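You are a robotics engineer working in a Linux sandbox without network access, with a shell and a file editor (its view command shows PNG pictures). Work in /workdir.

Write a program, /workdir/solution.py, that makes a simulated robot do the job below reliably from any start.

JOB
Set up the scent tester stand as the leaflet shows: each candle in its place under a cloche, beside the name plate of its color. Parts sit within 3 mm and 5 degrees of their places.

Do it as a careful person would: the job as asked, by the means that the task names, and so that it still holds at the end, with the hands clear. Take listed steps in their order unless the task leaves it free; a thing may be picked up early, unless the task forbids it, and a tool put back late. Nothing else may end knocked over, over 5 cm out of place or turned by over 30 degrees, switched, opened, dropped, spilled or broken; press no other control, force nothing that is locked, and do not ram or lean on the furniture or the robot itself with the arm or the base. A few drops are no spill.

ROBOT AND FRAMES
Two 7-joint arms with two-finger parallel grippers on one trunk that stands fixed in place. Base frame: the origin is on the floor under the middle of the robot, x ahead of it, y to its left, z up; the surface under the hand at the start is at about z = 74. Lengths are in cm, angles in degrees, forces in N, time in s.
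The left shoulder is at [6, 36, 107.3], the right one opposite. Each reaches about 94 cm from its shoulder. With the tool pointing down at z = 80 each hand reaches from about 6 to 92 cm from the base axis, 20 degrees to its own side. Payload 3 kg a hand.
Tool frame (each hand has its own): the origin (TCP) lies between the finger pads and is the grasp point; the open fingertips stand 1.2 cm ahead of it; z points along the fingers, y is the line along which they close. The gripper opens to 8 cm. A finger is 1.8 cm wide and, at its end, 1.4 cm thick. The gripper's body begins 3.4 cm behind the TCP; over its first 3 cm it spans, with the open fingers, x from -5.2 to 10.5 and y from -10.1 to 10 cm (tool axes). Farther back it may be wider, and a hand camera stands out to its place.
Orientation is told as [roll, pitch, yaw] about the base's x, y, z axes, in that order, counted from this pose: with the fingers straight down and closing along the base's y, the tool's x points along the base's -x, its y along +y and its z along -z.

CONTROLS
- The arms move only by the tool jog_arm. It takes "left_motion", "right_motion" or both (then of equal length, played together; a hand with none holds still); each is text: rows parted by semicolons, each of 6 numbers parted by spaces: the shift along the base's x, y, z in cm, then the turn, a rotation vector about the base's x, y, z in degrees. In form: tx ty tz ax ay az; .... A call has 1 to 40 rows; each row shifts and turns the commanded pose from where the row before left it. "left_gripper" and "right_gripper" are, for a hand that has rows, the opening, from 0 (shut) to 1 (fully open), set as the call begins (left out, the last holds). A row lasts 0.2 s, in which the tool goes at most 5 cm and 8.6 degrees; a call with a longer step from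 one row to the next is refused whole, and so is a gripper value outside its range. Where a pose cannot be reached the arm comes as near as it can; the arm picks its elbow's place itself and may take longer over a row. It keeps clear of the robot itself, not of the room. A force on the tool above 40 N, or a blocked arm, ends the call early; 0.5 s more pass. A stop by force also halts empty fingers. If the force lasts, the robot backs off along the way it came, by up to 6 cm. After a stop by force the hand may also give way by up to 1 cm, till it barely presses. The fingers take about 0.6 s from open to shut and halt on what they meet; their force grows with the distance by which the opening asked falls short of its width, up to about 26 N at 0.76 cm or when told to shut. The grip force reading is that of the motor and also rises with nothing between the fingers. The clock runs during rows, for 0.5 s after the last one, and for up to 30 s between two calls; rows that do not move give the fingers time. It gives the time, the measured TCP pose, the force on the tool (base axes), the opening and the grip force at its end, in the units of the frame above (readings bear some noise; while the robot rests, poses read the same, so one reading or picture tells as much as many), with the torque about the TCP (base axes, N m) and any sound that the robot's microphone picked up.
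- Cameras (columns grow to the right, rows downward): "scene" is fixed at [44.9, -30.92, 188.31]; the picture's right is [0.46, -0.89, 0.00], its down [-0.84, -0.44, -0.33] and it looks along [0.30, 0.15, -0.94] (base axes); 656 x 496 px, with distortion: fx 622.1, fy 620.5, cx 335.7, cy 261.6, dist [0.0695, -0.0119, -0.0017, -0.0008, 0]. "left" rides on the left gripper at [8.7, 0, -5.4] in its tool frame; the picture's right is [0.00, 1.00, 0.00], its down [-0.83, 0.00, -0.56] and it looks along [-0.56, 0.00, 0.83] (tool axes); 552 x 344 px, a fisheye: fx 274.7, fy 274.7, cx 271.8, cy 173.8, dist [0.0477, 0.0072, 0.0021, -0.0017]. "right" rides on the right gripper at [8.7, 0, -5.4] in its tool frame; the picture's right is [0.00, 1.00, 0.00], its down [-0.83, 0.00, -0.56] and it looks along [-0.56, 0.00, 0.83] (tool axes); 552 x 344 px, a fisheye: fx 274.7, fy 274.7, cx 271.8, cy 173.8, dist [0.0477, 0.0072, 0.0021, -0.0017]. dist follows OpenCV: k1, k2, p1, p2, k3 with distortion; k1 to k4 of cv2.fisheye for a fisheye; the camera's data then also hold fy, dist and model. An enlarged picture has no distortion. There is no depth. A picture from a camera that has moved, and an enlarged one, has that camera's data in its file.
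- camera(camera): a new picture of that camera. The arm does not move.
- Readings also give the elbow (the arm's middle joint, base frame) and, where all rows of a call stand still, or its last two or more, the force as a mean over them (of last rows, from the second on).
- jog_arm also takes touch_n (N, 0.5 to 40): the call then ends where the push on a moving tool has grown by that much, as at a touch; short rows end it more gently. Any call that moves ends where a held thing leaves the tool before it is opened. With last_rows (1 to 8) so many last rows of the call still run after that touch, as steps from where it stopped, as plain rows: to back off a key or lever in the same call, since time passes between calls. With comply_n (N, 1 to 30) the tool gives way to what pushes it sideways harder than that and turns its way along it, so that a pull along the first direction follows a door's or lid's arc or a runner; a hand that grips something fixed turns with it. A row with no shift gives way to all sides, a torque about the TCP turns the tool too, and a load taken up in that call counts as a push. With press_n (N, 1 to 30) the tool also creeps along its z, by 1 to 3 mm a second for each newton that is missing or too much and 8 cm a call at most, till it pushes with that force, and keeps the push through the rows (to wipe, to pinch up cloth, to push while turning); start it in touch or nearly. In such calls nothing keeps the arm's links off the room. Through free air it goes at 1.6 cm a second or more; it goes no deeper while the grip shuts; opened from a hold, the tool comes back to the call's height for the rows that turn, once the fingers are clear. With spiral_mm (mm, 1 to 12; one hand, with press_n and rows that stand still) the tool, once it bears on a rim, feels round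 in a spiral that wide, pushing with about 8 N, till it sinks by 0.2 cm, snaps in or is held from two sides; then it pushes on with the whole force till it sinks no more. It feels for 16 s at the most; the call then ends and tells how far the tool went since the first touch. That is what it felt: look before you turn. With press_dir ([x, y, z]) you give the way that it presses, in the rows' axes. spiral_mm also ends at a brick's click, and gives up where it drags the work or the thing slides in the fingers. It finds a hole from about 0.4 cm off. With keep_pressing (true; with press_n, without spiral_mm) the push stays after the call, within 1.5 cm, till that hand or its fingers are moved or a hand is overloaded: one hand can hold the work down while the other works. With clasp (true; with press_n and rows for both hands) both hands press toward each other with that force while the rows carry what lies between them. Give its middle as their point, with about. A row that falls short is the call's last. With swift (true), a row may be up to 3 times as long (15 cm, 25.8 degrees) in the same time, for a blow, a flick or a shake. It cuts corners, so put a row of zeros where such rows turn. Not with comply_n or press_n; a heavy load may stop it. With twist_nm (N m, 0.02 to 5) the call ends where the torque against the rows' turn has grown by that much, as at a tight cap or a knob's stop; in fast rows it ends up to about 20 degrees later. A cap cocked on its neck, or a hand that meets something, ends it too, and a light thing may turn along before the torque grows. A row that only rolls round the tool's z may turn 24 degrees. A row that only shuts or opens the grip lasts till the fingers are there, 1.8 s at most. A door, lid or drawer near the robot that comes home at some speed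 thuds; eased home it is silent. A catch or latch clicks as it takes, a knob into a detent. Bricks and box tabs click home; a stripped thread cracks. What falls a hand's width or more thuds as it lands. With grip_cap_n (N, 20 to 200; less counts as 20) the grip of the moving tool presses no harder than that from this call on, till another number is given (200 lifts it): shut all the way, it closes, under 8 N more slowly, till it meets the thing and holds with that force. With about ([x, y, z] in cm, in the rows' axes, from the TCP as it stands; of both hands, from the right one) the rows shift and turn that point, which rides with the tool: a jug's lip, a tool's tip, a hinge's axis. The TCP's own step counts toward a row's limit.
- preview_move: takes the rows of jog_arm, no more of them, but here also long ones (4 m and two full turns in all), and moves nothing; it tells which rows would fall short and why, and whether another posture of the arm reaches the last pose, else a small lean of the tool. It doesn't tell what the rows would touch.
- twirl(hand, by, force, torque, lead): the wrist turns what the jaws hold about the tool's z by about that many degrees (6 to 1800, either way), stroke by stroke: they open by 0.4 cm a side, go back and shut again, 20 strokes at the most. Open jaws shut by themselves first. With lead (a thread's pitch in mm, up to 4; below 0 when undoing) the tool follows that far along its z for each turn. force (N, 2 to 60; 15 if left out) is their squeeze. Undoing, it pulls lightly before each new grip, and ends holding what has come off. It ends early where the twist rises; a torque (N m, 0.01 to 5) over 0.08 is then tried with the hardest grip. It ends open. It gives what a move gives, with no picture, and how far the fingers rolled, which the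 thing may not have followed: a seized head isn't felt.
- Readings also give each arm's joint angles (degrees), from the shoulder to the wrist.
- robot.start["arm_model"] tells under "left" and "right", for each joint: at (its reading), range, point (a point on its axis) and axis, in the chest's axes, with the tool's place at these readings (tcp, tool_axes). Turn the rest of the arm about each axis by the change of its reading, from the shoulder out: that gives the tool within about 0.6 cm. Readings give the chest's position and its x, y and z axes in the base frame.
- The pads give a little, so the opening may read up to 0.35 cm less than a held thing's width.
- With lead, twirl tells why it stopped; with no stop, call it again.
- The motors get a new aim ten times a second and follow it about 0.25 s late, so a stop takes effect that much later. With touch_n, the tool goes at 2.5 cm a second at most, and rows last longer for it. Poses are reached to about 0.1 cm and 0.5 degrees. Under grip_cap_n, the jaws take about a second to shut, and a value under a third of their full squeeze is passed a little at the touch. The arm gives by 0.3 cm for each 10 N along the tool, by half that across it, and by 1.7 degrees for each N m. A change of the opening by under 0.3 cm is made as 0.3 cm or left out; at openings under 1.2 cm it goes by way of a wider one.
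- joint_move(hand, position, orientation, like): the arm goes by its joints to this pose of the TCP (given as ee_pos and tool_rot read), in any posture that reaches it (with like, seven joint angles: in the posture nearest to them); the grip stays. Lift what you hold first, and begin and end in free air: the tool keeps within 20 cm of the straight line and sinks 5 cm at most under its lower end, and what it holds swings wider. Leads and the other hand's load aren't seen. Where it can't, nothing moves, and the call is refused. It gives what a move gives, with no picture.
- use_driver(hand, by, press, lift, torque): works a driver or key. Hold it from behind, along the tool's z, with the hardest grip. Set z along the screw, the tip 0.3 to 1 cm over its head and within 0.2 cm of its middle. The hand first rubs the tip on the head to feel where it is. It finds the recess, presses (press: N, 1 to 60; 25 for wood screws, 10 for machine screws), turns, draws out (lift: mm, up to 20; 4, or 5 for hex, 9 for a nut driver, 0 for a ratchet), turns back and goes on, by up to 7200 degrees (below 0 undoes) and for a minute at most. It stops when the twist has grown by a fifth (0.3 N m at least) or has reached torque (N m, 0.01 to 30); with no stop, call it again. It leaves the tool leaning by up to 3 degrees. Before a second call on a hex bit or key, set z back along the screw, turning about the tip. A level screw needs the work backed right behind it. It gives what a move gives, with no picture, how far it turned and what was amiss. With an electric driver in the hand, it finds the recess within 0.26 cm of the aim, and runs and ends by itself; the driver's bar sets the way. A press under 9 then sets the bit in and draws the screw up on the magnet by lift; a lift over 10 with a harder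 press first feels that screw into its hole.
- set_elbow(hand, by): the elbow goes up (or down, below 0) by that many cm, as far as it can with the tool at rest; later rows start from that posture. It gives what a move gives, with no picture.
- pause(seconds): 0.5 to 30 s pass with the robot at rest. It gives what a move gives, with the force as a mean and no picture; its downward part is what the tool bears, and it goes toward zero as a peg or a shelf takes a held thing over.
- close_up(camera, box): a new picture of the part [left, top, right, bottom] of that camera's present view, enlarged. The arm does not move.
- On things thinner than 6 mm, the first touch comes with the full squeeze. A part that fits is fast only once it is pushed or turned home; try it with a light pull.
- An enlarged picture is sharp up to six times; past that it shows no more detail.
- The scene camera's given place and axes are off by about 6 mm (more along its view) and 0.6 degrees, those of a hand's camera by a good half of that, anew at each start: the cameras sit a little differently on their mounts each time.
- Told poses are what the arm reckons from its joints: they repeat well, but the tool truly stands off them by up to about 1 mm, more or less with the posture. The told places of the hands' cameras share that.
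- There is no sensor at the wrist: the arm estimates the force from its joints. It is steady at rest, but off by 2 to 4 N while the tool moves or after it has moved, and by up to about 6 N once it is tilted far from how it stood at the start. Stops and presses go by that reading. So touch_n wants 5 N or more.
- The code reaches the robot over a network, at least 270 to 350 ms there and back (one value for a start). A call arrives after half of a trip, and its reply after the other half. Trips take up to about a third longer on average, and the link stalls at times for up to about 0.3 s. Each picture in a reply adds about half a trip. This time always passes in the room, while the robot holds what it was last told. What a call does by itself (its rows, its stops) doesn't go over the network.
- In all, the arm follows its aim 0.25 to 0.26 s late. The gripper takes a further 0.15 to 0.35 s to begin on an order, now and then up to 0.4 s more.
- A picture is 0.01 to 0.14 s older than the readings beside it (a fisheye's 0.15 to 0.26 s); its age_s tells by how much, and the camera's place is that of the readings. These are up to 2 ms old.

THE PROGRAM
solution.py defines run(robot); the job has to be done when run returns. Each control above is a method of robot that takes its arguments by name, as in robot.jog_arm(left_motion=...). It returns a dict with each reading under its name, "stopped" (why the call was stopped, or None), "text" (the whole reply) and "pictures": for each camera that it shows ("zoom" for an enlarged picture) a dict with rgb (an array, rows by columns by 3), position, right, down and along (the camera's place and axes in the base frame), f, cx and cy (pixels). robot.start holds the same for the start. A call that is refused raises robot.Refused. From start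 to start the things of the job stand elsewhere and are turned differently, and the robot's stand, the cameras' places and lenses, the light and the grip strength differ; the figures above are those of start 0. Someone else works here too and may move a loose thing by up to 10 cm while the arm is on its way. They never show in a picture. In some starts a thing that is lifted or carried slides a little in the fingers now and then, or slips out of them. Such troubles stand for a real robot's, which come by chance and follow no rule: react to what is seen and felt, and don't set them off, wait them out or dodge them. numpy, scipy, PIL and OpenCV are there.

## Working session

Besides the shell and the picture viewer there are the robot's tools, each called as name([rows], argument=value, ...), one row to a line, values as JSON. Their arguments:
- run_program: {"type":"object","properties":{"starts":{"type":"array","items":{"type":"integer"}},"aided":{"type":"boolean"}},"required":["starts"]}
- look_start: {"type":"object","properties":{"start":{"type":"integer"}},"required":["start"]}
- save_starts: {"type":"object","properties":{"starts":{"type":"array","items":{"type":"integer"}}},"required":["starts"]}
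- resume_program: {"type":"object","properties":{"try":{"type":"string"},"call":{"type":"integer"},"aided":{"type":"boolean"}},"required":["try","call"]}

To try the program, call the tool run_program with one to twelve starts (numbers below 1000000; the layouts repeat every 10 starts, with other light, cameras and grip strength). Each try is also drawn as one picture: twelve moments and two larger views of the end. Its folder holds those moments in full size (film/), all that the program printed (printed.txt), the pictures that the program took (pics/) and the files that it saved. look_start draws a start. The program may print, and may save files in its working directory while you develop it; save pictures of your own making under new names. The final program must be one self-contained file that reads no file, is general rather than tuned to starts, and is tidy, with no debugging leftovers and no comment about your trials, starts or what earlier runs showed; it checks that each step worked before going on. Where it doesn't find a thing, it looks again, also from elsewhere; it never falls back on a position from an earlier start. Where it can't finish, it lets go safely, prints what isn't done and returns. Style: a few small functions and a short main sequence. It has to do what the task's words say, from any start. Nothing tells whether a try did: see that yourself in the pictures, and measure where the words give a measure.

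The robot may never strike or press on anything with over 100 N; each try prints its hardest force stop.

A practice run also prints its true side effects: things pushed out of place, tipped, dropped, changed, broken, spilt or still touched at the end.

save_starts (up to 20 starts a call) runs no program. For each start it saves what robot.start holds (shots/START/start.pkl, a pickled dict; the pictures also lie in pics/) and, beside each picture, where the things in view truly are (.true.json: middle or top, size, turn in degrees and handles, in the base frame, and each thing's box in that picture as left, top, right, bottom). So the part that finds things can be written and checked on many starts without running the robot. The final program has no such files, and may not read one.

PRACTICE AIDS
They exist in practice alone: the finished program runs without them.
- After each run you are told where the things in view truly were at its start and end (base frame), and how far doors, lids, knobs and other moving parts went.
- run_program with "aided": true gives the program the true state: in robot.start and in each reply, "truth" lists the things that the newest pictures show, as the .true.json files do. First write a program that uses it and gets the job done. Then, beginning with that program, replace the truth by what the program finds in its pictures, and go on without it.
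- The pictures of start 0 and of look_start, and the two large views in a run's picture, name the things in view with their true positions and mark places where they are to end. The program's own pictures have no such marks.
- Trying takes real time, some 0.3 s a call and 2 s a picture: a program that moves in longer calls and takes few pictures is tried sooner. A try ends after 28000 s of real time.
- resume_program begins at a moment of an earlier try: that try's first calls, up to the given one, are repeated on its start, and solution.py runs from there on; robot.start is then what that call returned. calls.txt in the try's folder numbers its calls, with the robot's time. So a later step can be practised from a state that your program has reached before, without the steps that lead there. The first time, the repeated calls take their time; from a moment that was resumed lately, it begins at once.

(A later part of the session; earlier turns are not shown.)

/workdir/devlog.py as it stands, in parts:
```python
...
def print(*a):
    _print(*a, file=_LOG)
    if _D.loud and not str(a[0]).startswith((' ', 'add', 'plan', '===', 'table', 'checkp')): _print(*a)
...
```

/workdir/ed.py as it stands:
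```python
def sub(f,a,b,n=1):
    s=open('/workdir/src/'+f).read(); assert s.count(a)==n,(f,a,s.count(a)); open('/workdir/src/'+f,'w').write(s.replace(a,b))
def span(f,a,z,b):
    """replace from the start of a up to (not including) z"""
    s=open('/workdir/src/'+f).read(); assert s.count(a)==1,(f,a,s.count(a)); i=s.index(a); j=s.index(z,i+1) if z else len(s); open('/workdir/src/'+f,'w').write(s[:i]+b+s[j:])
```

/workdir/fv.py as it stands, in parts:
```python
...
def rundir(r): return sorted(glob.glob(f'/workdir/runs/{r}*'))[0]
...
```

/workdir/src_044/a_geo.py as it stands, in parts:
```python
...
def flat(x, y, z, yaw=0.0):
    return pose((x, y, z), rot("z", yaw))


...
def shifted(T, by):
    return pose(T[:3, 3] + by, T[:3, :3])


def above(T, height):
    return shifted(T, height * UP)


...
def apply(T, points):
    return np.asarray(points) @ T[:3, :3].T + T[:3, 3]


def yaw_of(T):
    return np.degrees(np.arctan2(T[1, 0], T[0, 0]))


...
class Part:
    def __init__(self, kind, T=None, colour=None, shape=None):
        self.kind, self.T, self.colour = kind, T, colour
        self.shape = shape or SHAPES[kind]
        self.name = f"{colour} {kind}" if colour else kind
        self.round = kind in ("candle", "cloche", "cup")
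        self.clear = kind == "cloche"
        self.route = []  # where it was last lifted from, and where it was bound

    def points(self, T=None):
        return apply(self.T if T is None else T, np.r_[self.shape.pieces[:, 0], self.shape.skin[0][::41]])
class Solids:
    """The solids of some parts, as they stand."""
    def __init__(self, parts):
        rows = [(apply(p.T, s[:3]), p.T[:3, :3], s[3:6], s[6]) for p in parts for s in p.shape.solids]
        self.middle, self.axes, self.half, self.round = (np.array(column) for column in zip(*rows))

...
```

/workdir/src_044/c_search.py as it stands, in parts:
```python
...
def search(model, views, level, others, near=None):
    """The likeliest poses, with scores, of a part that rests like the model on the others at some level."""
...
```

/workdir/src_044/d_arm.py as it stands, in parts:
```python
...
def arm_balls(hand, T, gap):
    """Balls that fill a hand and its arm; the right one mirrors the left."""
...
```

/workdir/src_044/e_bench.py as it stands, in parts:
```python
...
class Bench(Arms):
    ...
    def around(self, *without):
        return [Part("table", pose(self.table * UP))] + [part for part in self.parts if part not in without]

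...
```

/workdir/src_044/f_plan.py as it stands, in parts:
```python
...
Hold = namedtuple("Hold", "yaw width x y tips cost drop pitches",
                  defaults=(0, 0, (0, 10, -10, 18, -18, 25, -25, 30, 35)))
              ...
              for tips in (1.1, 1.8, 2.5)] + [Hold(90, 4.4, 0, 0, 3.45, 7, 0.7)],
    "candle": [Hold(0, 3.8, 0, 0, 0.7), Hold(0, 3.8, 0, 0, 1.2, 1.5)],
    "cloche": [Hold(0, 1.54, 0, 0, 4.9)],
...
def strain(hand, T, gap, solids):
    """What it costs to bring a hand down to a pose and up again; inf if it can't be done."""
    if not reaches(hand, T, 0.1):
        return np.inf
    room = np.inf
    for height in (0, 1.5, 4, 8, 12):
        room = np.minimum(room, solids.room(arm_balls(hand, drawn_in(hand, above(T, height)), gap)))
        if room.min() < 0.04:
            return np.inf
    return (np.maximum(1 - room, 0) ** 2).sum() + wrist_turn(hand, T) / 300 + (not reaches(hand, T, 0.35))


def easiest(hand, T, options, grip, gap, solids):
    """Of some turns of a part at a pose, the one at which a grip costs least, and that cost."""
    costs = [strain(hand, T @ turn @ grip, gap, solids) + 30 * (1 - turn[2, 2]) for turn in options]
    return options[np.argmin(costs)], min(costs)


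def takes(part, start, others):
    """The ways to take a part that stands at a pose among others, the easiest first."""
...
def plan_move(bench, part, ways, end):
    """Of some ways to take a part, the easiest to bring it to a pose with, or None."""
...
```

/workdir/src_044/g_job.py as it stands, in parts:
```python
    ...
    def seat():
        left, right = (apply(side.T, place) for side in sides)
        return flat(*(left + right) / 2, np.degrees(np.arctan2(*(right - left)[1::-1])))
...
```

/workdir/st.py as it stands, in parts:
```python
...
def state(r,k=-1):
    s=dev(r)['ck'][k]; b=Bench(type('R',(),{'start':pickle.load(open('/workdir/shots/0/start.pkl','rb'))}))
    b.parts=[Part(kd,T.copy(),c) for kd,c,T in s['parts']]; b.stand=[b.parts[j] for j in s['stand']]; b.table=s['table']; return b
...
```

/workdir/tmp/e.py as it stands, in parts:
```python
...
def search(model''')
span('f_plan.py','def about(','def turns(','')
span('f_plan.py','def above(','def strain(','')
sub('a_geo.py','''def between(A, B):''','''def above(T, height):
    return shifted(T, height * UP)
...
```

```bash
cd /workdir; cat stat.py; ls runs | tr '\n' ' '; cat x2.py
```

```text
"""stat.py RUNGLOB: large in-hand moves, stops and retries"""
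import sys,glob,re,numpy as np
for d in sorted(glob.glob('/workdir/runs/'+sys.argv[1]+'*')):
    print('##',d.split('/')[-1]); step=''; n=0; miss=0
    for l in open(d+'/log.txt'):
        l=re.sub(' +',' ',l).replace('[ ','[').replace(' ]',']').strip()
        if l.startswith('==='): step=' '.join(l.split()[2:6]); n=0
        m=re.search(r'measure (.*) at \[(.*?)\] moved \[(.*?)\] sh (.*?) gap',l)
        if m:
            v=np.array(m[3].split(),float); n+=1
            if np.linalg.norm(v[:3])>.5 or np.linalg.norm(v[3:])>6 or float(m[4].split()[0])<.42: print('  ',step,f'm{n}',l.split()[0],'z',m[2].split()[2],'moved',v,'sh',m[4])
            if n==7: print('  ',step,'many measures')
        elif ("MISS" in l and (miss:=globals().get("miss",0)+1)>3): pass
        elif "Trying" in l or 'Not fin' in l or 'left the tool' in l or 'FOUND' in l or 'MISS' in l or ('STOP' in l and 'changed by as much' not in l): print('  ',step,l[:150])
002_start8 003_start6 004_start0 004_start1 004_start2 004_start3 004_start4 004_start5 004_start7 004_start8 004_start9 005_start4 005_start6 006_start6 007_start5 008_start5 008_start7 009_start5 009_start6 009_start8 010_start12 010_start14 010_start18 011_start28 012_start28 013_start100 013_start101 013_start102 013_start103 013_start104 013_start105 013_start106 013_start107 013_start108 013_start109 014_start100 015_start100 016_start100 017_start100 017_start101 017_start102 017_start103 017_start108 017_start109 018_start100 018_start101 018_start102 018_start103 018_start105 018_start106 018_start109 019_start1 019_start101 019_start102 019_start105 019_start106 019_start111 019_start12 019_start2 019_start5 019_start6 020_start101 021_start107 022_start121 022_start122 022_start125 022_start126 023_start131 023_start132 023_start135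 023_start136 023_start141 023_start142 024_start131 024_start132 024_start135 024_start136 024_start141 024_start142 025_start131 025_start132 025_start135 025_start136 025_start141 025_start142 026_start131 026_start132 026_start141 026_start142 027_start131 027_start132 027_start135 027_start136 027_start141 027_start142 028_start103 028_start131 028_start132 029_start100 030_start100 031_start100 032_start201 032_start204 032_start207 032_start208 033_start210 033_start211 033_start212 033_start213 033_start215 033_start216 033_start217 033_start219 034_start100 034_start101 034_start103 034_start107 035_start220 035_start221 035_start222 035_start223 035_start224 035_start225 035_start226 035_start227 035_start228 035_start229 036_start230 036_start231 036_start232 036_start233 036_start234 036_start235 036_start236 036_start237 036_start238 036_start239 037_start232 038_start240 038_start241 038_start242 038_start243 038_start244 038_start245 038_start246 038_start247 038_start248 038_start249 039_start249 040_start249 041_start249 042_start249 043_start249 044_start250 044_start251 044_start252 044_start253 044_start254 044_start255 044_start256 044_start257 044_start258 044_start259 044_start260 044_start261 045_start259 
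_pick0 = pick; _rng = np.random.default_rng(int(_tm.time() * 1e6) % 99991); _seen = {}
_plates = set(_rng.permutation(4)[:2]); _cl = list(_rng.permutation(4)[:2])
def pick(b, part, plan, goal):
    _pick0(b, part, plan, goal)
    mine = _seen.setdefault(part.kind, [])
    if part in mine or len(b.stand) < 6: return
    mine.append(part); k = len(mine) - 1
    if part.kind == 'plate' and k in _plates: tilt, sh = _rng.normal() * 4, _rng.normal(size=2) * .4
    elif part.kind == 'cloche' and k in _cl: tilt, sh = (42 if k == _cl[0] else 8) * _rng.choice([-1, 1]), np.zeros(2)
    else: return
    T = b.tool(plan.hand)
    b.glide(plan.hand, moved(T, np.r_[sh, -_rng.uniform(1.5, 3), T[:3, 1] * tilt]), pace=1)
    part.T = b.tool(plan.hand) @ inv(plan.grip)
    b.set_gap(plan.hand, 6); b.load = None
    raise Trouble(f'INJECTED drop of {part.name} tilt {tilt:.0f}')
_install0 = install
def install(b, part, *a):
    try: return _install0(b, part, *a)
    except Stuck as e:
        print('SKIP', e); b.lost = []; b.parts.remove(part); let_go(b)
```

```bash
cd /workdir && cat > t22.py <<'EOF'
"""all slips of natural runs: part, hold, and slides"""
import glob,re,sys,numpy as np
for r in sys.argv[1:]:
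  for d in sorted(glob.glob('/workdir/runs/'+r+'*')):
    ev=[]; plan=''; n=0; part=''
    for l in open(d+'/log.txt'):
        l=re.sub(' +',' ',l).replace('[ ','[').replace(' ]',']').strip()
        m=re.match(r'plan (.*?) ->.*?(left|right) cost \S+ \((.*?)\) tool0 \[(.*?)\]',l)
        if m: part=m[1]; h=m[3].split(', '); plan=f'w{h[1]} t{h[4]}'; n=0
        m=re.search(r'measure (.*) at \[(.*?)\] moved \[(.*?)\] sh (.*?) gap',l)
        if m:
            v=np.array(m[3].split(),float); n+=1
            if v[2]<-.4: ev.append(f'{part}({plan}) m{n} slid {v[2]:.1f}')
        if 'Trying' in l and ('not in the fingers' in l or 'not at the' in l): ev.append(f'{part}({plan}) OUT@m{n+1}')
        elif 'Trying' in l: ev.append('['+l[14:50]+']')
    print(d[-3:],'; '.join(ev))
EOF
python t22.py 032 033 036 038 044 | cut -c1-520
```

```text
201 header(w0.6 t2.2) m1 slid -1.5; header(w0.6 t2.2) m2 slid -0.9; [the cloche does not sit right.]; cloche(w1.54 t5.05) OUT@m1; [the cloche does not sit right.]; cloche(w1.54 t5.05) OUT@m1; [the cloche does not sit right.]; [the cloche does not sit right.]; [the cloche does not sit right.]
204 header(w0.6 t2.2) m1 slid -1.5
207 header(w0.6 t2.2) m1 slid -0.8; side(w0.9 t7.0) m2 slid -1.2; purple plate(w0.3 t2.5) m2 slid -0.5; pink plate(w4.4 t2.4) OUT@m3; pink plate(w4.4 t2.4) m1 slid -0.8; [the left hand was held up on its way]; yellow candle(w3.8 t0.8) m1 slid -0.4; [the cloche does not sit right.]; [the cloche does not sit right.]; [the cloche does not sit right.]
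208 header(w0.6 t2.2) m1 slid -1.6; header(w0.6 t2.2) m2 slid -0.6; cloche(w1.54 t5.05) m1 slid -0.4; [the cloche does not sit right.]; [the cloche does not sit right.]; [the left hand was held up on its way]
210 header(w0.6 t2.2) m1 slid -1.9
211 header(w0.6 t2.2) m1 slid -2.2; [the left hand was held up on its way]; [the yellow plate is not where it was]; [the yellow plate is not where it was]; [the yellow plate is not where it was]; [the yellow plate is not where it was]; [the yellow plate is not where it was]; [the yellow plate is not where it was]
212 header(w0.6 t2.2) m1 slid -4.2; purple plate(w0.3 t1.1) m1 slid -0.6; [the right hand was held up on its wa]; pink candle(w3.8 t0.8) m2 slid -0.5; [the cup does not go home.]
213 header(w0.6 t2.2) m1 slid -2.4; header(w0.6 t2.2) m2 slid -1.0; tier(w5.8 t0.3) m2 slid -0.4; header(w0.6 t2.4) m1 slid -1.4; header(w0.6 t2.4) m2 slid -0.4; pink candle(w3.8 t0.8) OUT@m1; cloche(w1.54 t5.05) OUT@m1; [the cloche does not sit right.]; cloche(w1.54 t5.05) OUT@m1
215 header(w0.6 t2.2) m1 slid -0.6; tier(w5.8 t0.3) m2 slid -0.5
216 header(w0.6 t2.2) OUT@m1; header(w0.6 t2.2) m1 slid -1.4; header(w0.6 t2.2) m2 slid -0.6; yellow plate(w4.4 t3.45) m1 slid -0.5; [the fingers missed the pink candle.]; [the right hand was held up on its wa]; [the right hand was held up on its wa]; [the right hand was held up on its wa]; [the stand is not where it was.]; [the right hand was held up on its wa]; cloche(w1.54 t5.05) m2 slid -0.4; [the right hand was held up on its wa]; cloche(w1.54 t5.05) m2 slid -0.4; [the right hand was held up on its wa]
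217 header(w0.6 t2.2) m1 slid -0.4; [the header does not go home.]; [the fingers missed the cloche.]
219 header(w0.6 t2.2) m1 slid -0.9; [the header does not go home.]; [the header does not go home.]; [the header does not go home.]
230 header(w0.6 t2.1) m1 slid -2.6; tier(w5.8 t0.25) m2 slid -0.5; [the purple plate does not go home.]; [the left hand was held up on its way]; [the pink plate is not where it was.]; [the left hand was held up on its way]; [the fingers missed the green candle.]
231 header(w0.6 t2.1) m1 slid -0.4; tier(w5.8 t0.25) m2 slid -0.6; header(w0.6 t1.0) m2 slid -1.5; [the left hand was held up on its way]; yellow plate(w4.4 t0.08) OUT@m1; cloche(w1.54 t4.9) m1 slid -0.7
232 header(w0.6 t2.1) m1 slid -2.0; [the purple plate does not go home.]; [the purple plate does not go home.]; [the purple plate does not go home.]; [the purple plate does not go home.]; [the purple plate does not go home.]; [the purple plate does not go home.]; [the purple plate does not go home.]
233 [the right hand was held up on its wa]; [there was no room to take the cup.]; [there was no room to take the cup.]; [there was no room to take the cup.]; [there was no room to take the cup.]; [there was no room to take the cup.]; [there was no room to take the cup.]
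234 header(w0.6 t2.1) m1 slid -4.0; header(w0.6 t2.1) m2 slid -0.7; tier(w5.8 t0.25) m2 slid -0.6; [the purple plate does not go home.]; [there was no room to take the green ]; [there was no room to take the green ]; [there was no room to take the green ]; [there was no room to take the green ]; [there was no room to take the green ]; [there was no room to take the green ]; [there was no room to take the green ]
235 header(w0.6 t2.1) m1 slid -2.9
236 header(w0.6 t2.1) m1 slid -0.6; [the fingers met something at the tie]
237 header(w0.6 t2.1) m1 slid -1.6; [there was no room to take the green ]; [there was no room to take the green ]; [there was no room to take the green ]; [there was no room to take the green ]; [there was no room to take the green ]; [there was no room to take the green ]; [there was no room to take the green ]
238 header(w0.6 t2.1) m1 slid -1.2; [there was no room to take the green ]; [there was no room to take the green ]; [there was no room to take the green ]; [there was no room to take the green ]; [there was no room to take the green ]; [there was no room to take the green ]; [there was no room to take the green ]
239 [the fingers met something at the tie]; [the left hand was held up on its way]; [the purple plate does not go home.]; [the purple plate does not go home.]; [the purple plate does not go home.]; [the purple plate does not go home.]; [the purple plate does not go home.]; [the purple plate does not go home.]
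240 header(w0.6 t2.1) m1 slid -2.1; header(w0.6 t2.1) m2 slid -0.7; purple plate(w0.3 t1.8) m5 slid -0.6
241 header(w0.6 t2.1) m1 slid -2.0; [the fingers met something at the tie]; purple plate(w0.3 t1.1) m5 slid -0.7; cup(w3.6 t1.2) m5 slid -0.8
242 header(w0.6 t2.1) m1 slid -1.7; purple plate(w0.3 t1.1) m5 slid -0.5; [the fingers missed the green candle.]
243 header(w0.6 t2.1) m1 slid -0.8; yellow plate(w4.4 t3.45) m3 slid -0.7; yellow plate(w4.4 t3.45) OUT@m4
244 header(w0.6 t2.1) m1 slid -1.5; tier(w5.8 t0.25) OUT@m1; tier(w5.8 t0.25) m2 slid -0.7; purple plate(w0.3 t1.8) m5 slid -0.6
245 header(w0.6 t2.1) m1 slid -1.7; header(w0.6 t2.1) m2 slid -0.6; purple plate(w0.3 t1.1) m7 slid -0.6
246 header(w0.6 t2.1) m1 slid -3.0; header(w0.6 t2.1) m2 slid -0.8; purple plate(w0.3 t1.1) m5 slid -0.5
247 
248 [the fingers missed the base's well.]; purple plate(w0.3 t2.5) m5 slid -0.6
249 header(w0.6 t2.1) OUT@m1; [the header is not where it was.]; [the header is not where it was.]; header(w0.6 t2.1) m1 slid -0.5; header(w0.6 t2.1) m2 slid -1.1; [the header is not where it was.]; [there was no room to take the header]; [there was no room to take the header]; [there was no room to take the header]; [there was no room to take the header]; [there was no room to take the header]; [there was no room to take the header]; [there was no room to take the header]
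250 header(w0.6 t2.1) m1 slid -2.5; purple plate(w0.3 t1.8) m6 slid -0.6; [the fingers missed the pink candle.]
251 header(w0.6 t2.1) m1 slid -1.2; tier(w5.8 t0.25) OUT@m1; purple plate(w0.3 t1.1) m5 slid -0.5
252 header(w0.6 t2.1) m1 slid -1.2; header(w0.6 t2.1) m2 slid -0.8; purple plate(w0.3 t1.1) m5 slid -0.6
253 header(w0.6 t2.1) m1 slid -1.1; side(w0.9 t7.0) m2 slid -2.3; side(w0.9 t7.0) m5 slid -0.5; [the left hand was stopped on its way]
254 header(w0.6 t2.1) m1 slid -1.4; green plate(w4.4 t1.8) OUT@m1; green plate(w0.3 t2.5) OUT@m1; [there was no room to take the green ]; [there was no room to take the green ]; [there was no room to take the green ]; [there was no room to take the green ]; [there was no room to take the green ]; [there was no room to take the green ]; [there was no room to take the green ]
255 header(w0.6 t2.1) m1 slid -2.7; purple plate(w0.3 t1.1) m5 slid -0.6
256 side(w0.9 t7.0) m1 slid -0.6; side(w0.9 t7.0) m2 slid -1.3; side(w0.9 t7.0) m5 slid -0.4; [the left hand was stopped on its way]; green plate(w4.4 t2.5) m3 slid -0.4
257 header(w0.6 t2.1) m1 slid -1.9; side(w0.9 t7.0) m5 slid -0.7; purple plate(w0.3 t1.8) m5 slid -0.5
258 [the fingers missed the base's well.]; header(w0.6 t2.1) m1 slid -1.5
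259 header(w0.6 t2.1) m1 slid -2.3; purple plate(w0.3 t1.8) m5 slid -0.7
260 header(w0.6 t2.1) m1 slid -2.2; header(w0.6 t2.1) m2 slid -0.9
261 header(w0.6 t2.1) m1 slid -1.2; header(w0.6 t2.1) m2 slid -1.5; [the left hand was stopped on its way]
```

```bash
cd /workdir && for d in runs/03[268]* runs/033* runs/044*; do grep -n -E "^plan|left the tool|leaves|STOP.*(left the|slipp|no longer)|held up|stopped on its|not in the fingers|FOUND" $d/log.txt | awk -v d=${d##*_} '/plan/{p=$0; next} /held up|stopped on its|not in the fingers/{gsub(/ +/," ",p); sub(/->.*cost/,"",p); sub(/tool0.*/,"",p); printf "%s %s", d, p; want=1; next} /FOUND/{ if(want){gsub(/ +/," "); sub(/\] \[.*\] dT/,"] dT"); print " =>", substr($0,index($0,"FOUND")+6,120)}; want=0} END{if(want)print ""}'; done | grep -v start216 | cut -c1-230
```

```text
start201 340:plan cloche  2.18 (0.0, 1.54, 0.0, 0.0, 5.05, 0.0, 0.0)  => cloche [ 64.27 -1.82 79.58 0.68 0.25 -89.42] dT=[ 0.13 0.07 -0.07] dyaw=0.0 tilt=0
start201 370:plan cloche  2.18 (0.0, 1.54, 0.0, 0.0, 5.05, 0.0, 0.0)  => cloche [ 63.98 -1.66 79.26 0.69 0.24 -89.79] dT=[ 0.14 0.03 -0.39] dyaw=0.0 tilt=0
start207 193:plan pink plate  3.39 (90.0, 4.4, 0.0, 0.0, 2.4, 0.0, 0.0)  => pink plate [ 70.39 -22.05 84.62 2.48 2.34 -90.4 ] [0.64, 0.12]
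start207 224:plan yellow plate  5.73 (90.0, 4.4, 0.0, 0.0, 3.45, 3.0, 0.7)  => yellow plate [ 79.54 7.04 74.47 2.22 -0.39 -90.01] dT=[ 0.16 0.05 -0.13] dyaw=-0.0 tilt=0
start208 434:plan cup  1.93 (0.0, 3.6, 0.0, 0.0, 1.2, 0.0, 0.0)  => cup [ 72.41 -68.92 74.17 3.69 0.14 -90. ] [0.76, 0.76]
start230 342:plan pink plate  3.97 (90.0, 4.4, 0.0, 0.0, 1.1, 1.65, 0.0)  => pink plate [ 85.97 10.44 75.69 30.83 -12.27 -87.41] [0.38, 0.3, 0.4, 0.43, 0.38, 0.38, 0.31, 0.52, 0.47, 0.47, 0.35, 0.3
start230 407:plan pink plate  4.33 (90.0, 4.4, 0.0, 1.95, 0.08, 0.0, 0.7)  => pink plate [ 76.88 28.3 74.11 -90.56 0.05 178.13] [0.37, 0.72, 0.37, 0.72]
start231 316:plan yellow plate  8.82 (90.0, 4.4, 0.0, 0.0, 3.45, 7.0, 0.7)  => yellow plate [ 70.67 -7.07 84.56 -88.65 1.51 -89.12] dT=[-0.04 0.06 0.01] dyaw=-0.1 tilt=90
start231 338:plan yellow plate  4.69 (90.0, 4.4, 0.0, 1.95, 0.08, 0.0, 0.7)  => yellow plate [ 71.47 -7.26 84.58 -89.79 0.44 -80.68] dT=[ 0.04 0.07 -0.01] dyaw=0.3 tilt=90
start233 77:plan cup  4.03 (0.0, 3.6, 0.0, 0.0, 1.2, 0.0, 0.0)  => cup [ 95.19 -31.2 73.89 0.03 0.01 -90.24] [0.19, 0.02, 0.19, 0.03, 0.3, 0.32, 0.37, 0.17, 0.51, 0.58, 0.52]
start239 139:plan tier  1.10 (0.0, 5.8, 0.0, 0.0, 0.25, 0.0, 0.0)  => tier [68.65 21.44 73.97 -0.03 0.04 -2.24] dT=[-0.05 -0.06 -0.03] dyaw=-0.2 tilt=0
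start243 302:plan yellow plate  9.14 (90.0, 4.4, 0.0, 0.0, 3.45, 7.0, 0.7)  => yellow plate [ 70.74 -12.71 83.64 0.13 0.05 -90.66] dT=[ 0.04 -0.01 -0.06] dyaw=-0.7 tilt=1
start244 139:plan tier  1.28 (0.0, 5.8, 0.0, 0.0, 0.25, 0.0, 0.0)  => tier [76.27 22.63 73.88 0.03 0.01 3.68] dT=[-0.12 -0.07 -0.12] dyaw=-0.3 tilt=0
start249 70:plan header  3.74 (0.0, 0.6, 12.2, 0.0, 2.1, 0.0, 0.0)  => header [ 88.54 -14.3 74.42 0.06 -0. -90.06] dT=[1.43 0. 1.52] dyaw=-0.1 tilt=113
start211 211:plan yellow plate  9.48 (90.0, 4.4, 0.0, 0.0, 3.45, 7.0, 0.7)  => yellow plate [ 69.87 -6.67 94.96 -0.06 -0.34 -90.13] dT=[ 1.77 -8.16 12.26] dyaw=1.9 tilt=84
start212 288:plan pink candle  4.49 (0.0, 3.8, 0.0, 0.0, 0.8, 0.0, 0.0)  => pink candle [ 56.54 7.94 74.61 4.73 0.31 -90.65] dT=[-0.06 0.13 0.6 ] dyaw=0.0 tilt=0
start213 259:plan pink candle  4.48 (0.0, 3.8, 0.0, 0.0, 0.8, 0.0, 0.0)  => pink candle [ 60.33 2.53 74.28 1.48 0.58 -89.94] dT=[0.1 0.01 0.28] dyaw=0.0 tilt=0
start213 305:plan cloche  2.28 (0.0, 1.54, 0.0, 0.0, 5.05, 0.0, 0.0)  => cloche [ 64.83 -32.19 73.88 -0.01 0.01 -89.25] dT=[ 0.13 0.11 -0.07] dyaw=0.0 tilt=0
start213 390:plan cloche  2.32 (0.0, 1.54, 0.0, 0.0, 5.05, 0.0, 0.0) 
start251 164:plan tier  1.18 (0.0, 5.8, 0.0, 0.0, 0.25, 0.0, 0.0)  => tier [81.92 43.35 73.95 -0.06 -0.05 32.83] dT=[ 0.02 0.05 -0.05] dyaw=-0.2 tilt=0
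start253 347:plan purple candle  3.16 (0.0, 3.8, 0.0, 0.0, 1.2, 1.5, 0.0)  => purple candle [ 68.07 11.55 73.9 0. -0. -90.12] dT=[-0.13 0.05 -0.1 ] dyaw=0.0 tilt=0
start254 214:plan green plate  5.79 (90.0, 4.4, 0.0, 0.0, 1.8, 2.7, 0.0)  => green plate [ 86.34 5.18 74.69 27.24 -2.95 -92.34] dT=[ 0.93 -0.19 -0.13] dyaw=-2.3 tilt=0
start254 236:plan green plate  6.06 (0.0, 0.3, 0.0, 0.0, 2.5, 3.75, 0.0)  => green plate [ 85.39 6.3 73.63 -17.61 -7.83 -94.55] dT=[-0.99 0.01 0.52] dyaw=-2.6 tilt=66
start256 163:plan tier  1.63 (0.0, 5.8, 0.0, 0.0, 0.25, 0.0, 0.0)  => tier [ 71.63 28.44 74.06 -0.13 -0.09 -24.82] dT=[ 0.13 -0.06 -0.64] dyaw=0.2 tilt=14
start261 293:plan yellow plate  9.17 (90.0, 4.4, 0.0, 0.0, 3.45, 7.0, 0.7) 
```

```bash
cd /workdir && ls runs/044_start259 runs/045_start259; cat runs/045_start259/printed.txt | cut -c1-250 | tail -20; cat xr.py; grep -n -E "#47[0-9]|#48[0-2]" runs/044_start259/log.txt | sed 's/  */ /g' | cut -c1-200
```

```text
runs/044_start259:
calls.txt
dev.pkl
film
film.png
log.txt
pics
printed.txt
solution.py

runs/045_start259:
calls.txt
film
film.png
log.txt
pics
printed.txt
solution.py
Traceback (most recent call last):
  File "solution.py", line 1538, in run
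    say('start', 'cloche')
    ~~~^^^^^^^^^^^^^^^^^^^
  File "solution.py", line 1536, in say
    _print(tag, round(r['t'], 1), r.get('text', '').count('thud'), [(x['centre'], x['tilt']) for x in t if key in x['name']])
                      ~^^^^^
KeyError: 't'

def run(robot):
    def say(tag, key):
        r = robot.camera(camera='scene'); t = r['truth']; t = t['things'] if isinstance(t, dict) else t
        _print(tag, round(r['t'], 1), r.get('text', '').count('thud'), [(x['centre'], x['tilt']) for x in t if key in x['name']])
    still = lambda n: ';'.join(['0 0 0 0 0 0'] * n)
    say('start', 'cloche')
    for k in range(3):
        robot.jog_arm(right_motion=still(2)); say('still', 'cloche')
    robot.jog_arm(right_motion=still(1), right_gripper=2.34 / 8); say('open', 'cloche')
    for k in range(3): say('after', 'cloche')
509: #471 f177 measure cloche at [70.87 -6.3 89.93 0.77 0.06 -0.8 ] moved [-0. 0.05 0.36 0.54 0.4 0.05] sh 0.75 0.61 0.78 gap 1.46 dT=[-0.03 -0.04 0.08] dyaw=0.0 tilt=1
510: #472 jog r [70.83, -6.33, 93.53] F [0.1, 0.8, 2.0] gap 1.46 18.0
511: #474 f178 measure cloche at [70.82 -6.36 87.51 0.2 0.09 7.82] moved [-0.01 -0.01 -0.03 0.38 0.39 -0.09] sh 0.70 0.54 0.75 gap 1.46 dT=[ 0.02 -0.07 0.06] dyaw=0.0 tilt=0
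513: #476 jog r [70.92, -6.33, 90.57] F [-0.3, -0.4, 7.4] gap 1.46 17.9
514: #478 f179 measure cloche at [70.96 -6.36 84.23 -0.59 -0.47 7.96] moved [-0.02 -0.01 -0.32 -0.8 0.03 -0.07] sh 0.79 0.48 0.68 gap 1.46 dT=[ 0.03 -0.03 -0.32] dyaw=0.0 tilt=0
516: #479 SOUND ['heard: thud']
517: #482 f180 measure cloche at [ 70.99 -6.34 84.57 0.45 0.14 -90.66] moved [ 0.09 0.02 -0.01 -0.02 0.04 0.2 ] sh 0.69 0.49 0.64 gap 2.35 dT=[ 0.06 -0.05 0.12] dyaw=0.0 tilt=0
```

```bash
cd /workdir && sed -n '470,482p' runs/044_start259/calls.txt | cut -c1-260; cat > solution.py <<'EOF'
def run(robot):
    def say(tag, r):
        t = r.get('truth') or []; t = t['things'] if isinstance(t, dict) else t
        print(tag, r.get('t'), 'thud' in r.get('text', ''), [(x['centre'], x['tilt']) for x in t if 'cloche' in x['name'] or 'purple tester' in x['name']])
    say('start', robot.start)
    print({k: robot.start.get(k) for k in ('left_ee_pos', 'left_tool_rot', 'left_elbow', 'right_ee_pos', 'right_tool_rot', 'right_contact_force', 'left_contact_force')})
    for k in range(4): say('cam', robot.camera(camera='scene'))
EOF
```

```text
470 1318.7 s camera
471 1319.2 s close_up
472 1322.0 s jog_arm
473 1322.4 s camera
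474 1323.0 s close_up
475 1324.5 s jog_arm
476 1330.4 s jog_arm
477 1330.8 s camera
478 1331.3 s close_up
479 1334.6 s jog_arm
480 1338.9 s jog_arm
481 1339.3 s camera
482 1339.8 s close_up
```

resume_program(try="044_start259", call=478, aided=true)

```text
start 259: the program ran to its end; ended at 1334 s after 4 calls; force stops 0; side effects: bar cloche on the floor; bar cloche is still touched; picture: runs/046_start259/film.png
truly, at the start (base frame, cm): walnut stand base middle [75.6, -14.5, 74.8], turned -88.0 degrees; stepped side middle [75.4, -49.3, 83.5], turned -90.0 degrees; stepped side middle [75.4, -55.7, 83.5], turned -90.0 degrees; tester tier middle [74.4, 20.2, 74.6], turned 0.0 degrees; tester tier middle [73.4, 32.6, 74.6], turned -175.0 degrees; header board middle [90.9, -14.0, 76.9], turned -90.0 degrees; purple tester candle middle [66.8, 12.5, 75.2], turned -75.0 degrees; glass cloche middle [59.5, -30.0, 77.2], turned 178.0 degrees; purple name plate middle [79.3, 5.5, 76.6], turned -90.0 degrees; green tester candle middle [60.5, 13.0, 75.2], turned -163.0 degrees; glass cloche middle [61.6, -38.9, 77.2], turned 79.0 degrees; green name plate middle [84.5, 5.5, 76.6], turned -90.0 degrees; yellow tester candle middle [65.0, 6.2, 75.2], turned -101.0 degrees; glass cloche middle [75.1, -34.6, 77.2], turned -75.0 degrees; yellow name plate middle [79.3, 12.1, 76.6], turned -90.0 degrees; pink tester candle middle [71.3, 6.0, 75.2], turned -67.0 degrees
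truly, at the end (base frame, cm): walnut stand base middle [66.9, -14.5, 74.8], turned -91.0 degrees; stepped side middle [69.2, -2.5, 83.5], turned -91.0 degrees; stepped side middle [68.9, -26.5, 83.5], turned -91.0 degrees; tester tier middle [64.0, -14.5, 79.1], turned -91.0 degrees; tester tier middle [70.8, -14.6, 83.9], turned 89.0 degrees; header board middle [75.5, -14.6, 91.7], turned -91.0 degrees; purple tester candle middle [64.1, -6.2, 80.3], turned -94.0 degrees; glass cloche middle [70.9, -6.3, 87.8], turned -174.0 degrees; purple name plate middle [64.0, -11.8, 80.9], turned -91.0 degrees; glass cloche middle [25.9, 13.5, 2.1], turned 64.0 degrees; green name plate middle [64.0, -17.3, 80.9], turned -91.0 degrees; glass cloche middle [63.9, -22.8, 82.9], turned -136.0 degrees; yellow name plate middle [70.8, -11.8, 85.7], turned -92.0 degrees; glass cloche middle [70.7, -22.9, 87.7], turned -73.0 degrees; pink name plate middle [70.7, -17.4, 85.7], turned -91.0 degrees; coffee bean pot middle [85.7, -36.8, 75.5], turned 37.0 degrees
start 1331.3 False [([70.9, -6.3, 87.8], 0), ([64.1, -6.2, 82.9], 0), ([63.9, -22.8, 82.9], 0), ([70.7, -22.9, 87.7], 0)]
{'left_ee_pos': [67.45, 13.08, 105.03], 'left_tool_rot': [-0.3, -39.7, -79.5], 'left_elbow': [20.8, 30.71, 135.9], 'right_ee_pos': [70.92, -6.31, 90.57], 'right_tool_rot': [-0.1, -0.4, 8.1], 'right_contact_force': [-0.3, -0.3, 7.2], 'left_contact_force': [0.4, 2.1, 3.3]}
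cam None False [([70.9, -6.3, 87.8], 0), ([64.1, -6.2, 82.9], 0), ([63.9, -22.8, 82.9], 0), ([70.7, -22.9, 87.7], 0)]
cam None False [([70.9, -6.3, 87.8], 0), ([56.8, 1.1, 77.6], 163), ([63.9, -22.8, 82.9], 0), ([70.7, -22.9, 87.7], 0)]
cam None False [([70.9, -6.3, 87.8], 0), ([32.5, 11.3, 11.1], 5), ([63.9, -22.8, 82.9], 0), ([70.7, -22.9, 87.7], 0)]
cam None False [([70.9, -6.3, 87.8], 0), ([26.5, 14.0, 2.1], 120), ([63.9, -22.8, 82.9], 0), ([70.7, -22.9, 87.7], 0)]
```

```bash
cd /workdir
python - <<'EOF'
from ed import *
sub('a_geo.py','''        self.route = []  # where it was last lifted from, and where it was bound
''','''        self.route = []  # where it was last lifted from, and where it was bound
        self.care = 1  # how much it costs a hand to come near it
''')
sub('a_geo.py','''        rows = [(apply(p.T, s[:3]), p.T[:3, :3], s[3:6], s[6]) for p in parts for s in p.shape.solids]
        self.middle, self.axes, self.half, self.round = (np.array(column) for column in zip(*rows))''','''        rows = [(apply(p.T, s[:3]), p.T[:3, :3], s[3:6], s[6], p.care) for p in parts for s in p.shape.solids]
        self.middle, self.axes, self.half, self.round, self.care = (np.array(column) for column in zip(*rows))''')
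sub('f_plan.py','''    return (np.maximum(1 - room, 0) ** 2).sum() + wrist_turn''','''    return solids.care @ np.maximum(1 - room, 0) ** 2 + wrist_turn''')
EOF
cat t20.py; cat mock.py | head -70; cat dv.py | head -30
```

```text
from st import *
b=state('038_start242',14)
def table(colour,hand,tier,x,pitches,yaws,tips,gap):
    part=[p for p in b.parts if p.kind=='candle' and p.colour==colour][0]
    T=tier.T@pose(DISH*[x,1,1]); others=b.around(part); S=Solids(others); own=[p.name for p in others for _ in p.shape.solids]
    for pitch in pitches:
        row=[]
        for yaw in yaws:
            h=tips+1.2*np.cos(np.radians(pitch))+.9*abs(np.sin(np.radians(pitch)))
            P=aimed(T[:3,3]+h*UP,yaw,pitch)
            if not reaches(hand,P,.1): row.append('      -      '); continue
            room=np.min([S.room(arm_balls(hand,drawn_in(hand,above(P,d)),gap)) for d in (0,.7,1.5,4,8,12)],0)
            pl=min(r for r,o in zip(room,own) if 'plate' in o); ot=min((r,o) for r,o in zip(room,own) if 'plate' not in o and 'tier' not in o)
            row.append(f'{pl:5.2f}/{ot[0]:5.2f}{ot[1][:2]}')
        print(f'{pitch:4}',' '.join(row))
tiers=[p for p in b.stand if p.kind=='tier']
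Y=range(-60,-14,5); print('yellow',list(Y))
table('yellow','left',tiers[1],-1,(10,18,22,25,30,35),Y,.7,4.6)
print('tips 1.2'); table('yellow','left',tiers[1],-1,(18,25,30),Y,1.2,4.6)
print('purple'); table('purple','left',tiers[0],-1,(0,10,18),Y,1.2,4.6)
"""kinematic mock: python mock.py LAYOUT"""
import sys,glob,pickle,time,os
n=int(sys.argv[1]); os.makedirs(f'/tmp/mock{n}',exist_ok=True); os.chdir(f'/tmp/mock{n}')
for f in sorted(glob.glob('/workdir/src/*.py')): exec(compile(open(f).read(),f,'exec'),globals())
start=pickle.load(open(f'/workdir/shots/{n}/start.pkl','rb'))
ck=pickle.load(open(f'/workdir/runs/013_start10{n}/dev.pkl','rb'))['ck'][0]
class Fake:
    Refused=ValueError
    def __init__(s):
        s.start=start; s.r={k:v for k,v in start.items()}; s.T={h:pose(start[h+'_ee_pos'],rot('xyz',start[h+'_tool_rot'])@DOWN) for h in HANDS}; s.b=None
    def jog_arm(s,**a):
        h='left' if 'left_motion' in a else 'right'; b=s.b; worst=(9,None); wa=9
        if h+'_gripper' in a: s.r[h+'_finger_gap']=max(a[h+'_gripper']*8,getattr(s,'width',0) if a[h+'_gripper']==0 else 0)
        if h+'_gripper' in a: s.r[h+'_gripper_force']=20*(a[h+'_gripper']==0)
        others=[p for p in b.around() if p is not getattr(s,'held',None)]; S=Solids(others); own=[p for p in others for _ in p.shape.solids]
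        ob=arm_balls(OTHER[h],b.tool(OTHER[h]),b.gap(OTHER[h]))[::3]
        for row in a[h+'_motion'].split(';'):
            d=np.array(row.split(),float); assert norm(d[:3])<=5 and norm(d[3:])<=8.6,d
            s.T[h]=moved(s.T[h],d); s.r['t']+=.2
            if norm(d)>.3:
                B=arm_balls(h,s.T[h],s.r[h+'_finger_gap']); r=S.room(B); wa=min(wa,apart(B[::3],ob))
                if r.min()<worst[0]: worst=(r.min(),own[r.argmin()].name,s.T[h][:3,3].round(1))
                if not reaches(h,s.T[h],-.1): print('  !unreach',h,bearing(s.T[h]))
        if worst[0]<0: print('  !near',h,worst)
        if wa<1: print('  !arms',h,round(wa,1),s.T[h][:3,3])
        s.r[h+'_ee_pos']=s.T[h][:3,3]; s.r[h+'_tool_rot']=Rotation.from_matrix(s.T[h][:3,:3]@DOWN).as_euler('xyz',degrees=True); s.r['stopped']=None
        return dict(s.r)
F=Fake()
def survey(b):
    b.parts=[Part(k,T,c) for k,c,T in ck['parts']]; b.stand=[b.parts[0]]; b.table=ck['table']; F.b=b
    for p in b.parts: p.T=flat(*p.T[:2,3],b.table+FOOT.get(p.kind,0),yaw_of(p.T))
    b.kit('header')[0].T[0,3]=90.9
Bench.survey=survey
Bench.look=lambda *a,**k:None
Bench.review=lambda *a,**k:None
Bench.refit=lambda *a,**k:1
Bench.measure=lambda b,part,hand,supports=(),*a,**k:dict.fromkeys([part,*supports],1)
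_pick=pick
def pick(b,part,plan,*a):
    F.held=part; F.width=plan.hold.width; return _pick(b,part,plan,*a)
_near=near
exec(open('/workdir/devlog.py').read()); _STOP=99; _RESUME=None; _D.verbose=False
Bench.refit=lambda *a,**k:1
Bench.measure=lambda b,part,hand,supports=(),*a,**k:dict.fromkeys([part,*supports],1)
near=lambda p,g,*a:True if not (a==(0.2,0.35) or a==(1,) or a==(0.3,)) else _near(p,g,*a)
_judge=lambda r:None
run(F)
def why(part,T,hands=HANDS,holds=None,pitches=(0,10,-10,18,-18,25,-25,30,35),without=()):
    b=F.b; others=b.around(part,*without)+[Part(part.kind,T)]; S=Solids(others); own=[p for p in others for _ in p.shape.solids]
    for hand,hold,pitch in product(hands,holds or HOLDS[part.kind],pitches):
        height = hold.tips + 1.2 * np.cos(np.radians(pitch)) + 0.9 * abs(np.sin(np.radians(pitch)))
        grip, gap = aimed((hold.x, hold.y, height), hold.yaw, pitch), max(hold.width + 0.8, 2); res=[]
        for turn in turns(part):
            P0=T@turn@grip
            if not reaches(hand,P0,.1): continue
            w=[]
            for i,P in enumerate([above(P0,d) for d in (0,1.5,4,8,12)]):
                B=arm_balls(hand,drawn_in(hand,P),gap); D=S.distances(B[:,:3])-B[:,3]; k,j=np.unravel_index(D.argmin(),D.shape)
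                w.append((round(float(D.min()),2),own[k].name,i,apply(inv(P),B[j,:3]).round(1).tolist(),round(float(bearing(P0)[5]))))
            res.append(min(w))
        if res: _print(hand,hold.yaw,hold.tips,pitch,max(res))
if len(sys.argv)>2: b=F.b; base=b.stand[0]; exec(sys.argv[2])
"""dev helpers"""
import pickle, json, glob, time, sys
import numpy as np, cv2
for f in sorted(glob.glob('/workdir/src/*.py')): exec(compile(open(f).read(),f,'exec'),globals())
import vt
np.set_printoptions(precision=3,suppress=True,linewidth=160)
def draw(view,parts,others=(),k=2,gain=1.5,box=None):
    im=np.clip(cv2.resize(view.lens['rgb'][:,:,::-1],None,fx=k,fy=k,interpolation=cv2.INTER_CUBIC)*float(gain),0,255).astype(np.uint8)
    S=Solids([*parts,*others,*view.screens])
    for p in parts:
        pc=outline(p,view.T[:3,3])
        if not len(pc): continue
        pc=pc[~S.hide(view.T[:3,3],pc.mean(1))]
        pc=np.stack([pc[:,0]*.8+pc[:,1]*.2,pc[:,0]*.2+pc[:,1]*.8],1)
        for a,b in np.clip((view.project(pc)+.5)*k-.5,-9999,9999):
            cv2.line(im,tuple((a*16).astype(int)),tuple((b*16).astype(int)),(255,255,0),1,cv2.LINE_AA,4)
    if box: im=im[box[1]*k:box[3]*k,box[0]*k:box[2]*k]
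    return im
def truth(n): return json.load(open(glob.glob(f'/workdir/shots/{n%10}/pics/*scene.true.json')[0]))
def tp(T): return np.r_[T[:3,3],Rotation.from_matrix(T[:3,:3]).as_euler('xyz',degrees=True)]
def ortho(v,T,O,U,V,ur,vr,s=60,gain=1.5,step=1):
    u=np.arange(ur[0],ur[1],1/s); w=np.arange(vr[1],vr[0],-1/s)
    P=apply(T,np.array(O,float)+u[None,:,None]*np.array(U,float)+w[:,None,None]*np.array(V,float))
    m=v.project(P).astype(np.float32)
    im=cv2.remap(v.lens['rgb'][:,:,::-1].copy(),m[...,0],m[...,1],cv2.INTER_CUBIC)
    im=np.clip(im*float(gain),0,255).astype(np.uint8)
    for a in np.arange(np.ceil(ur[0]),ur[1],step):
        x=int(round((a-ur[0])*s)); cv2.putText(im,f'{a:g}',(x-5,12),0,0.4,(0,255,255),1)
        for b in np.arange(np.ceil(vr[0]),vr[1],step):
            y=int(round((vr[1]-b)*s)); cv2.drawMarker(im,(x,y),(255,255,0),cv2.MARKER_CROSS,4,1)
```

```bash
cd /workdir && cat > t23.py <<'EOF'
from st import *
import re
for run in ('044_start260','044_start257','044_start255','044_start250'):
  steps=[l.split() for l in open(rundir(run)+'/log.txt') if l.startswith('===')]
  for l in steps:
    if l[3]=='install' and l[5]=='candle':
      k=int(l[2]); out=[]
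      for care in (1,4):
        b=state(run,k-1); after=state(run,k)
        for p in b.stand:
            if p.kind=='plate': p.care=care
        part=[p for p in b.parts if p.name==l[4]+' candle'][0]; seat=after.parts[b.parts.index(part)].T; seat=flat(*seat[:3,3],yaw_of(b.stand[0].T))
        plan=plan_move(b,part,takes(part,part.T,b.around(part)),seat)
        if not plan: out.append('none'); continue
        others=b.around(part); S=Solids(others); own=[p.name for p in others for _ in p.shape.solids]; r=[]
        for off in (-.3,0,.3):
            g=shifted(plan.grip,off*plan.grip[:3,0]*[1,1,0]); opts=[plan.end@flat(0,0,0,y) for y in (0,-3,3,-6,6,-9,9)]
            e,c=easiest(plan.hand,seat,opts,g,plan.gap,S)
            room=np.min([S.room(arm_balls(plan.hand,above(seat@e@g,d),plan.gap)) for d in (0,.7,1.5,4)],0)
            r.append('%.2f/%.2f'%(min(r for r,o in zip(room,own) if 'plate' in o),min(r for r,o in zip(room,own) if 'plate' not in o and 'tier' not in o)))
        out.append(f'{plan.hand[0]} t{plan.hold.tips} p{np.degrees(np.arccos(-plan.grip[2,2])):.0f} '+' '.join(r))
      print(run[-3:],l[4][:3],' | '.join(out))
EOF
python t23.py
```

```text
260 gre r t1.2 p0 0.05/0.39 0.51/0.46 0.65/0.49 | r t1.2 p0 0.21/0.20 0.67/0.26 0.81/0.49
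260 pur l t1.2 p0 0.18/0.01 0.32/0.44 0.62/0.48 | l t1.2 p0 0.18/0.01 0.48/0.25 0.78/0.49
260 pin r t0.7 p25 0.18/0.07 0.29/0.44 0.55/0.25 | r t0.7 p25 0.18/0.07 0.44/0.30 0.70/0.37
260 yel l t0.7 p25 0.15/0.19 0.26/0.34 0.69/0.28 | l t0.7 p25 0.15/0.19 0.42/0.42 0.69/0.28
257 gre r t1.2 p0 0.07/0.23 0.37/0.48 0.67/0.52 | r t1.2 p0 0.23/0.06 0.69/0.12 0.83/0.52
257 pur l t1.2 p0 0.12/0.39 0.56/0.46 0.70/0.50 | l t1.2 p0 0.40/0.05 0.69/0.27 0.86/0.50
257 pin r t0.7 p25 0.07/0.31 0.22/0.32 0.61/0.26 | r t0.7 p25 0.07/0.31 0.47/0.29 0.74/0.38
257 yel l t0.7 p25 0.20/0.15 0.31/0.40 0.74/0.34 | l t0.7 p25 0.20/0.15 0.47/0.37 0.74/0.34
255 gre r t1.2 p0 0.19/0.36 0.49/0.55 0.78/0.55 | r t1.2 p0 0.35/0.18 0.64/0.42 0.94/0.55
255 pur l t1.2 p0 0.43/0.31 0.57/0.43 0.87/0.43 | l t1.2 p0 0.59/0.13 0.89/0.37 1.03/0.43
255 pin r t0.7 p25 0.11/0.14 0.22/0.41 0.65/0.35 | r t0.7 p25 0.11/0.14 0.38/0.36 0.65/0.35
255 yel l t0.7 p25 0.17/0.46 0.44/0.31 0.87/0.25 | l t0.7 p25 0.32/0.20 0.59/0.43 0.87/0.25
250 gre r t1.2 p0 0.28/0.28 0.43/0.40 0.72/0.40 | r t1.2 p0 0.44/0.09 0.74/0.35 0.88/0.40
250 pur l t1.2 p0 0.19/0.11 0.33/0.53 0.63/0.53 | l t1.2 p0 0.19/0.11 0.65/0.17 0.79/0.53
250 pin r t0.7 p25 0.05/0.25 0.30/0.41 0.56/0.20 | r t0.7 p25 0.05/0.25 0.41/0.23 0.68/0.34
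250 yel l t0.7 p25 0.16/0.12 0.26/0.33 0.70/0.26 | l t0.7 p25 0.16/0.12 0.43/0.36 0.70/0.26
```

```bash
cd /workdir && python - <<'EOF'
from ed import *
sub('f_plan.py','''    "candle": [Hold(0, 3.8, 0, 0, 0.7), Hold(0, 3.8, 0, 0, 1.2, 1.5)],''','''    "candle": [Hold(0, 3.8, x, 0, tips, 3 * (tips - 0.7)) for tips in (0.7, 1.2) for x in (-0.25, 0.25)],''')
EOF
sed -i "s/for care in (1,4):/for care in (2,3):/; s/t{plan.hold.tips} p/t{plan.hold.tips} x{plan.hold.x} p/; s/,'044_start255','044_start250'/,'044_start250'/" t23.py; time python t23.py
```

```text
260 gre r t1.2 x-0.25 p0 0.62/0.22 0.76/0.49 0.90/0.49 | r t1.2 x-0.25 p0 0.62/0.22 0.76/0.49 0.90/0.49
260 pur l t1.2 x-0.25 p0 0.27/0.40 0.73/0.45 0.87/0.48 | l t1.2 x-0.25 p0 0.43/0.20 0.73/0.45 0.87/0.48
260 pin r t0.7 x-0.25 p25 0.27/0.45 0.68/0.39 0.95/0.22 | r t0.7 x-0.25 p25 0.41/0.28 0.68/0.39 0.95/0.22
260 yel l t0.7 x-0.25 p25 0.40/0.40 0.67/0.29 0.94/0.13 | l t0.7 x-0.25 p25 0.40/0.40 0.67/0.29 0.94/0.13
257 gre r t1.2 x-0.25 p0 0.48/0.25 0.78/0.50 0.92/0.52 | r t1.2 x-0.25 p0 0.48/0.25 0.78/0.50 0.92/0.52
257 pur l t1.2 x-0.25 p0 0.52/0.42 0.81/0.50 0.95/0.50 | l t1.2 x-0.25 p0 0.64/0.23 0.81/0.50 0.95/0.50
257 pin r t0.7 x-0.25 p25 0.32/0.47 0.58/0.28 0.99/0.23 | r t0.7 x-0.25 p25 0.32/0.47 0.72/0.40 0.99/0.23
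257 yel l t0.7 x-0.25 p25 0.29/0.42 0.72/0.35 0.99/0.20 | l t0.7 x-0.25 p25 0.45/0.36 0.72/0.35 0.99/0.20
250 gre r t1.2 x-0.25 p0 0.69/0.30 0.83/0.40 0.81/0.40 | r t1.2 x-0.25 p0 0.69/0.30 0.83/0.40 0.81/0.40
250 pur l t1.2 x-0.25 p0 0.44/0.30 0.74/0.53 0.88/0.53 | l t1.2 x-0.25 p0 0.44/0.30 0.74/0.53 1.04/0.53
250 pin r t0.7 x-0.25 p25 0.28/0.43 0.53/0.21 0.93/0.15 | r t0.7 x-0.25 p25 0.28/0.43 0.66/0.36 0.93/0.15
250 yel l t0.7 x-0.25 p25 0.41/0.34 0.68/0.28 0.95/0.10 | l t0.7 x-0.25 p25 0.41/0.34 0.68/0.28 0.95/0.10
real	3m49.354s
user	3m49.386s
sys	0m0.063s
```

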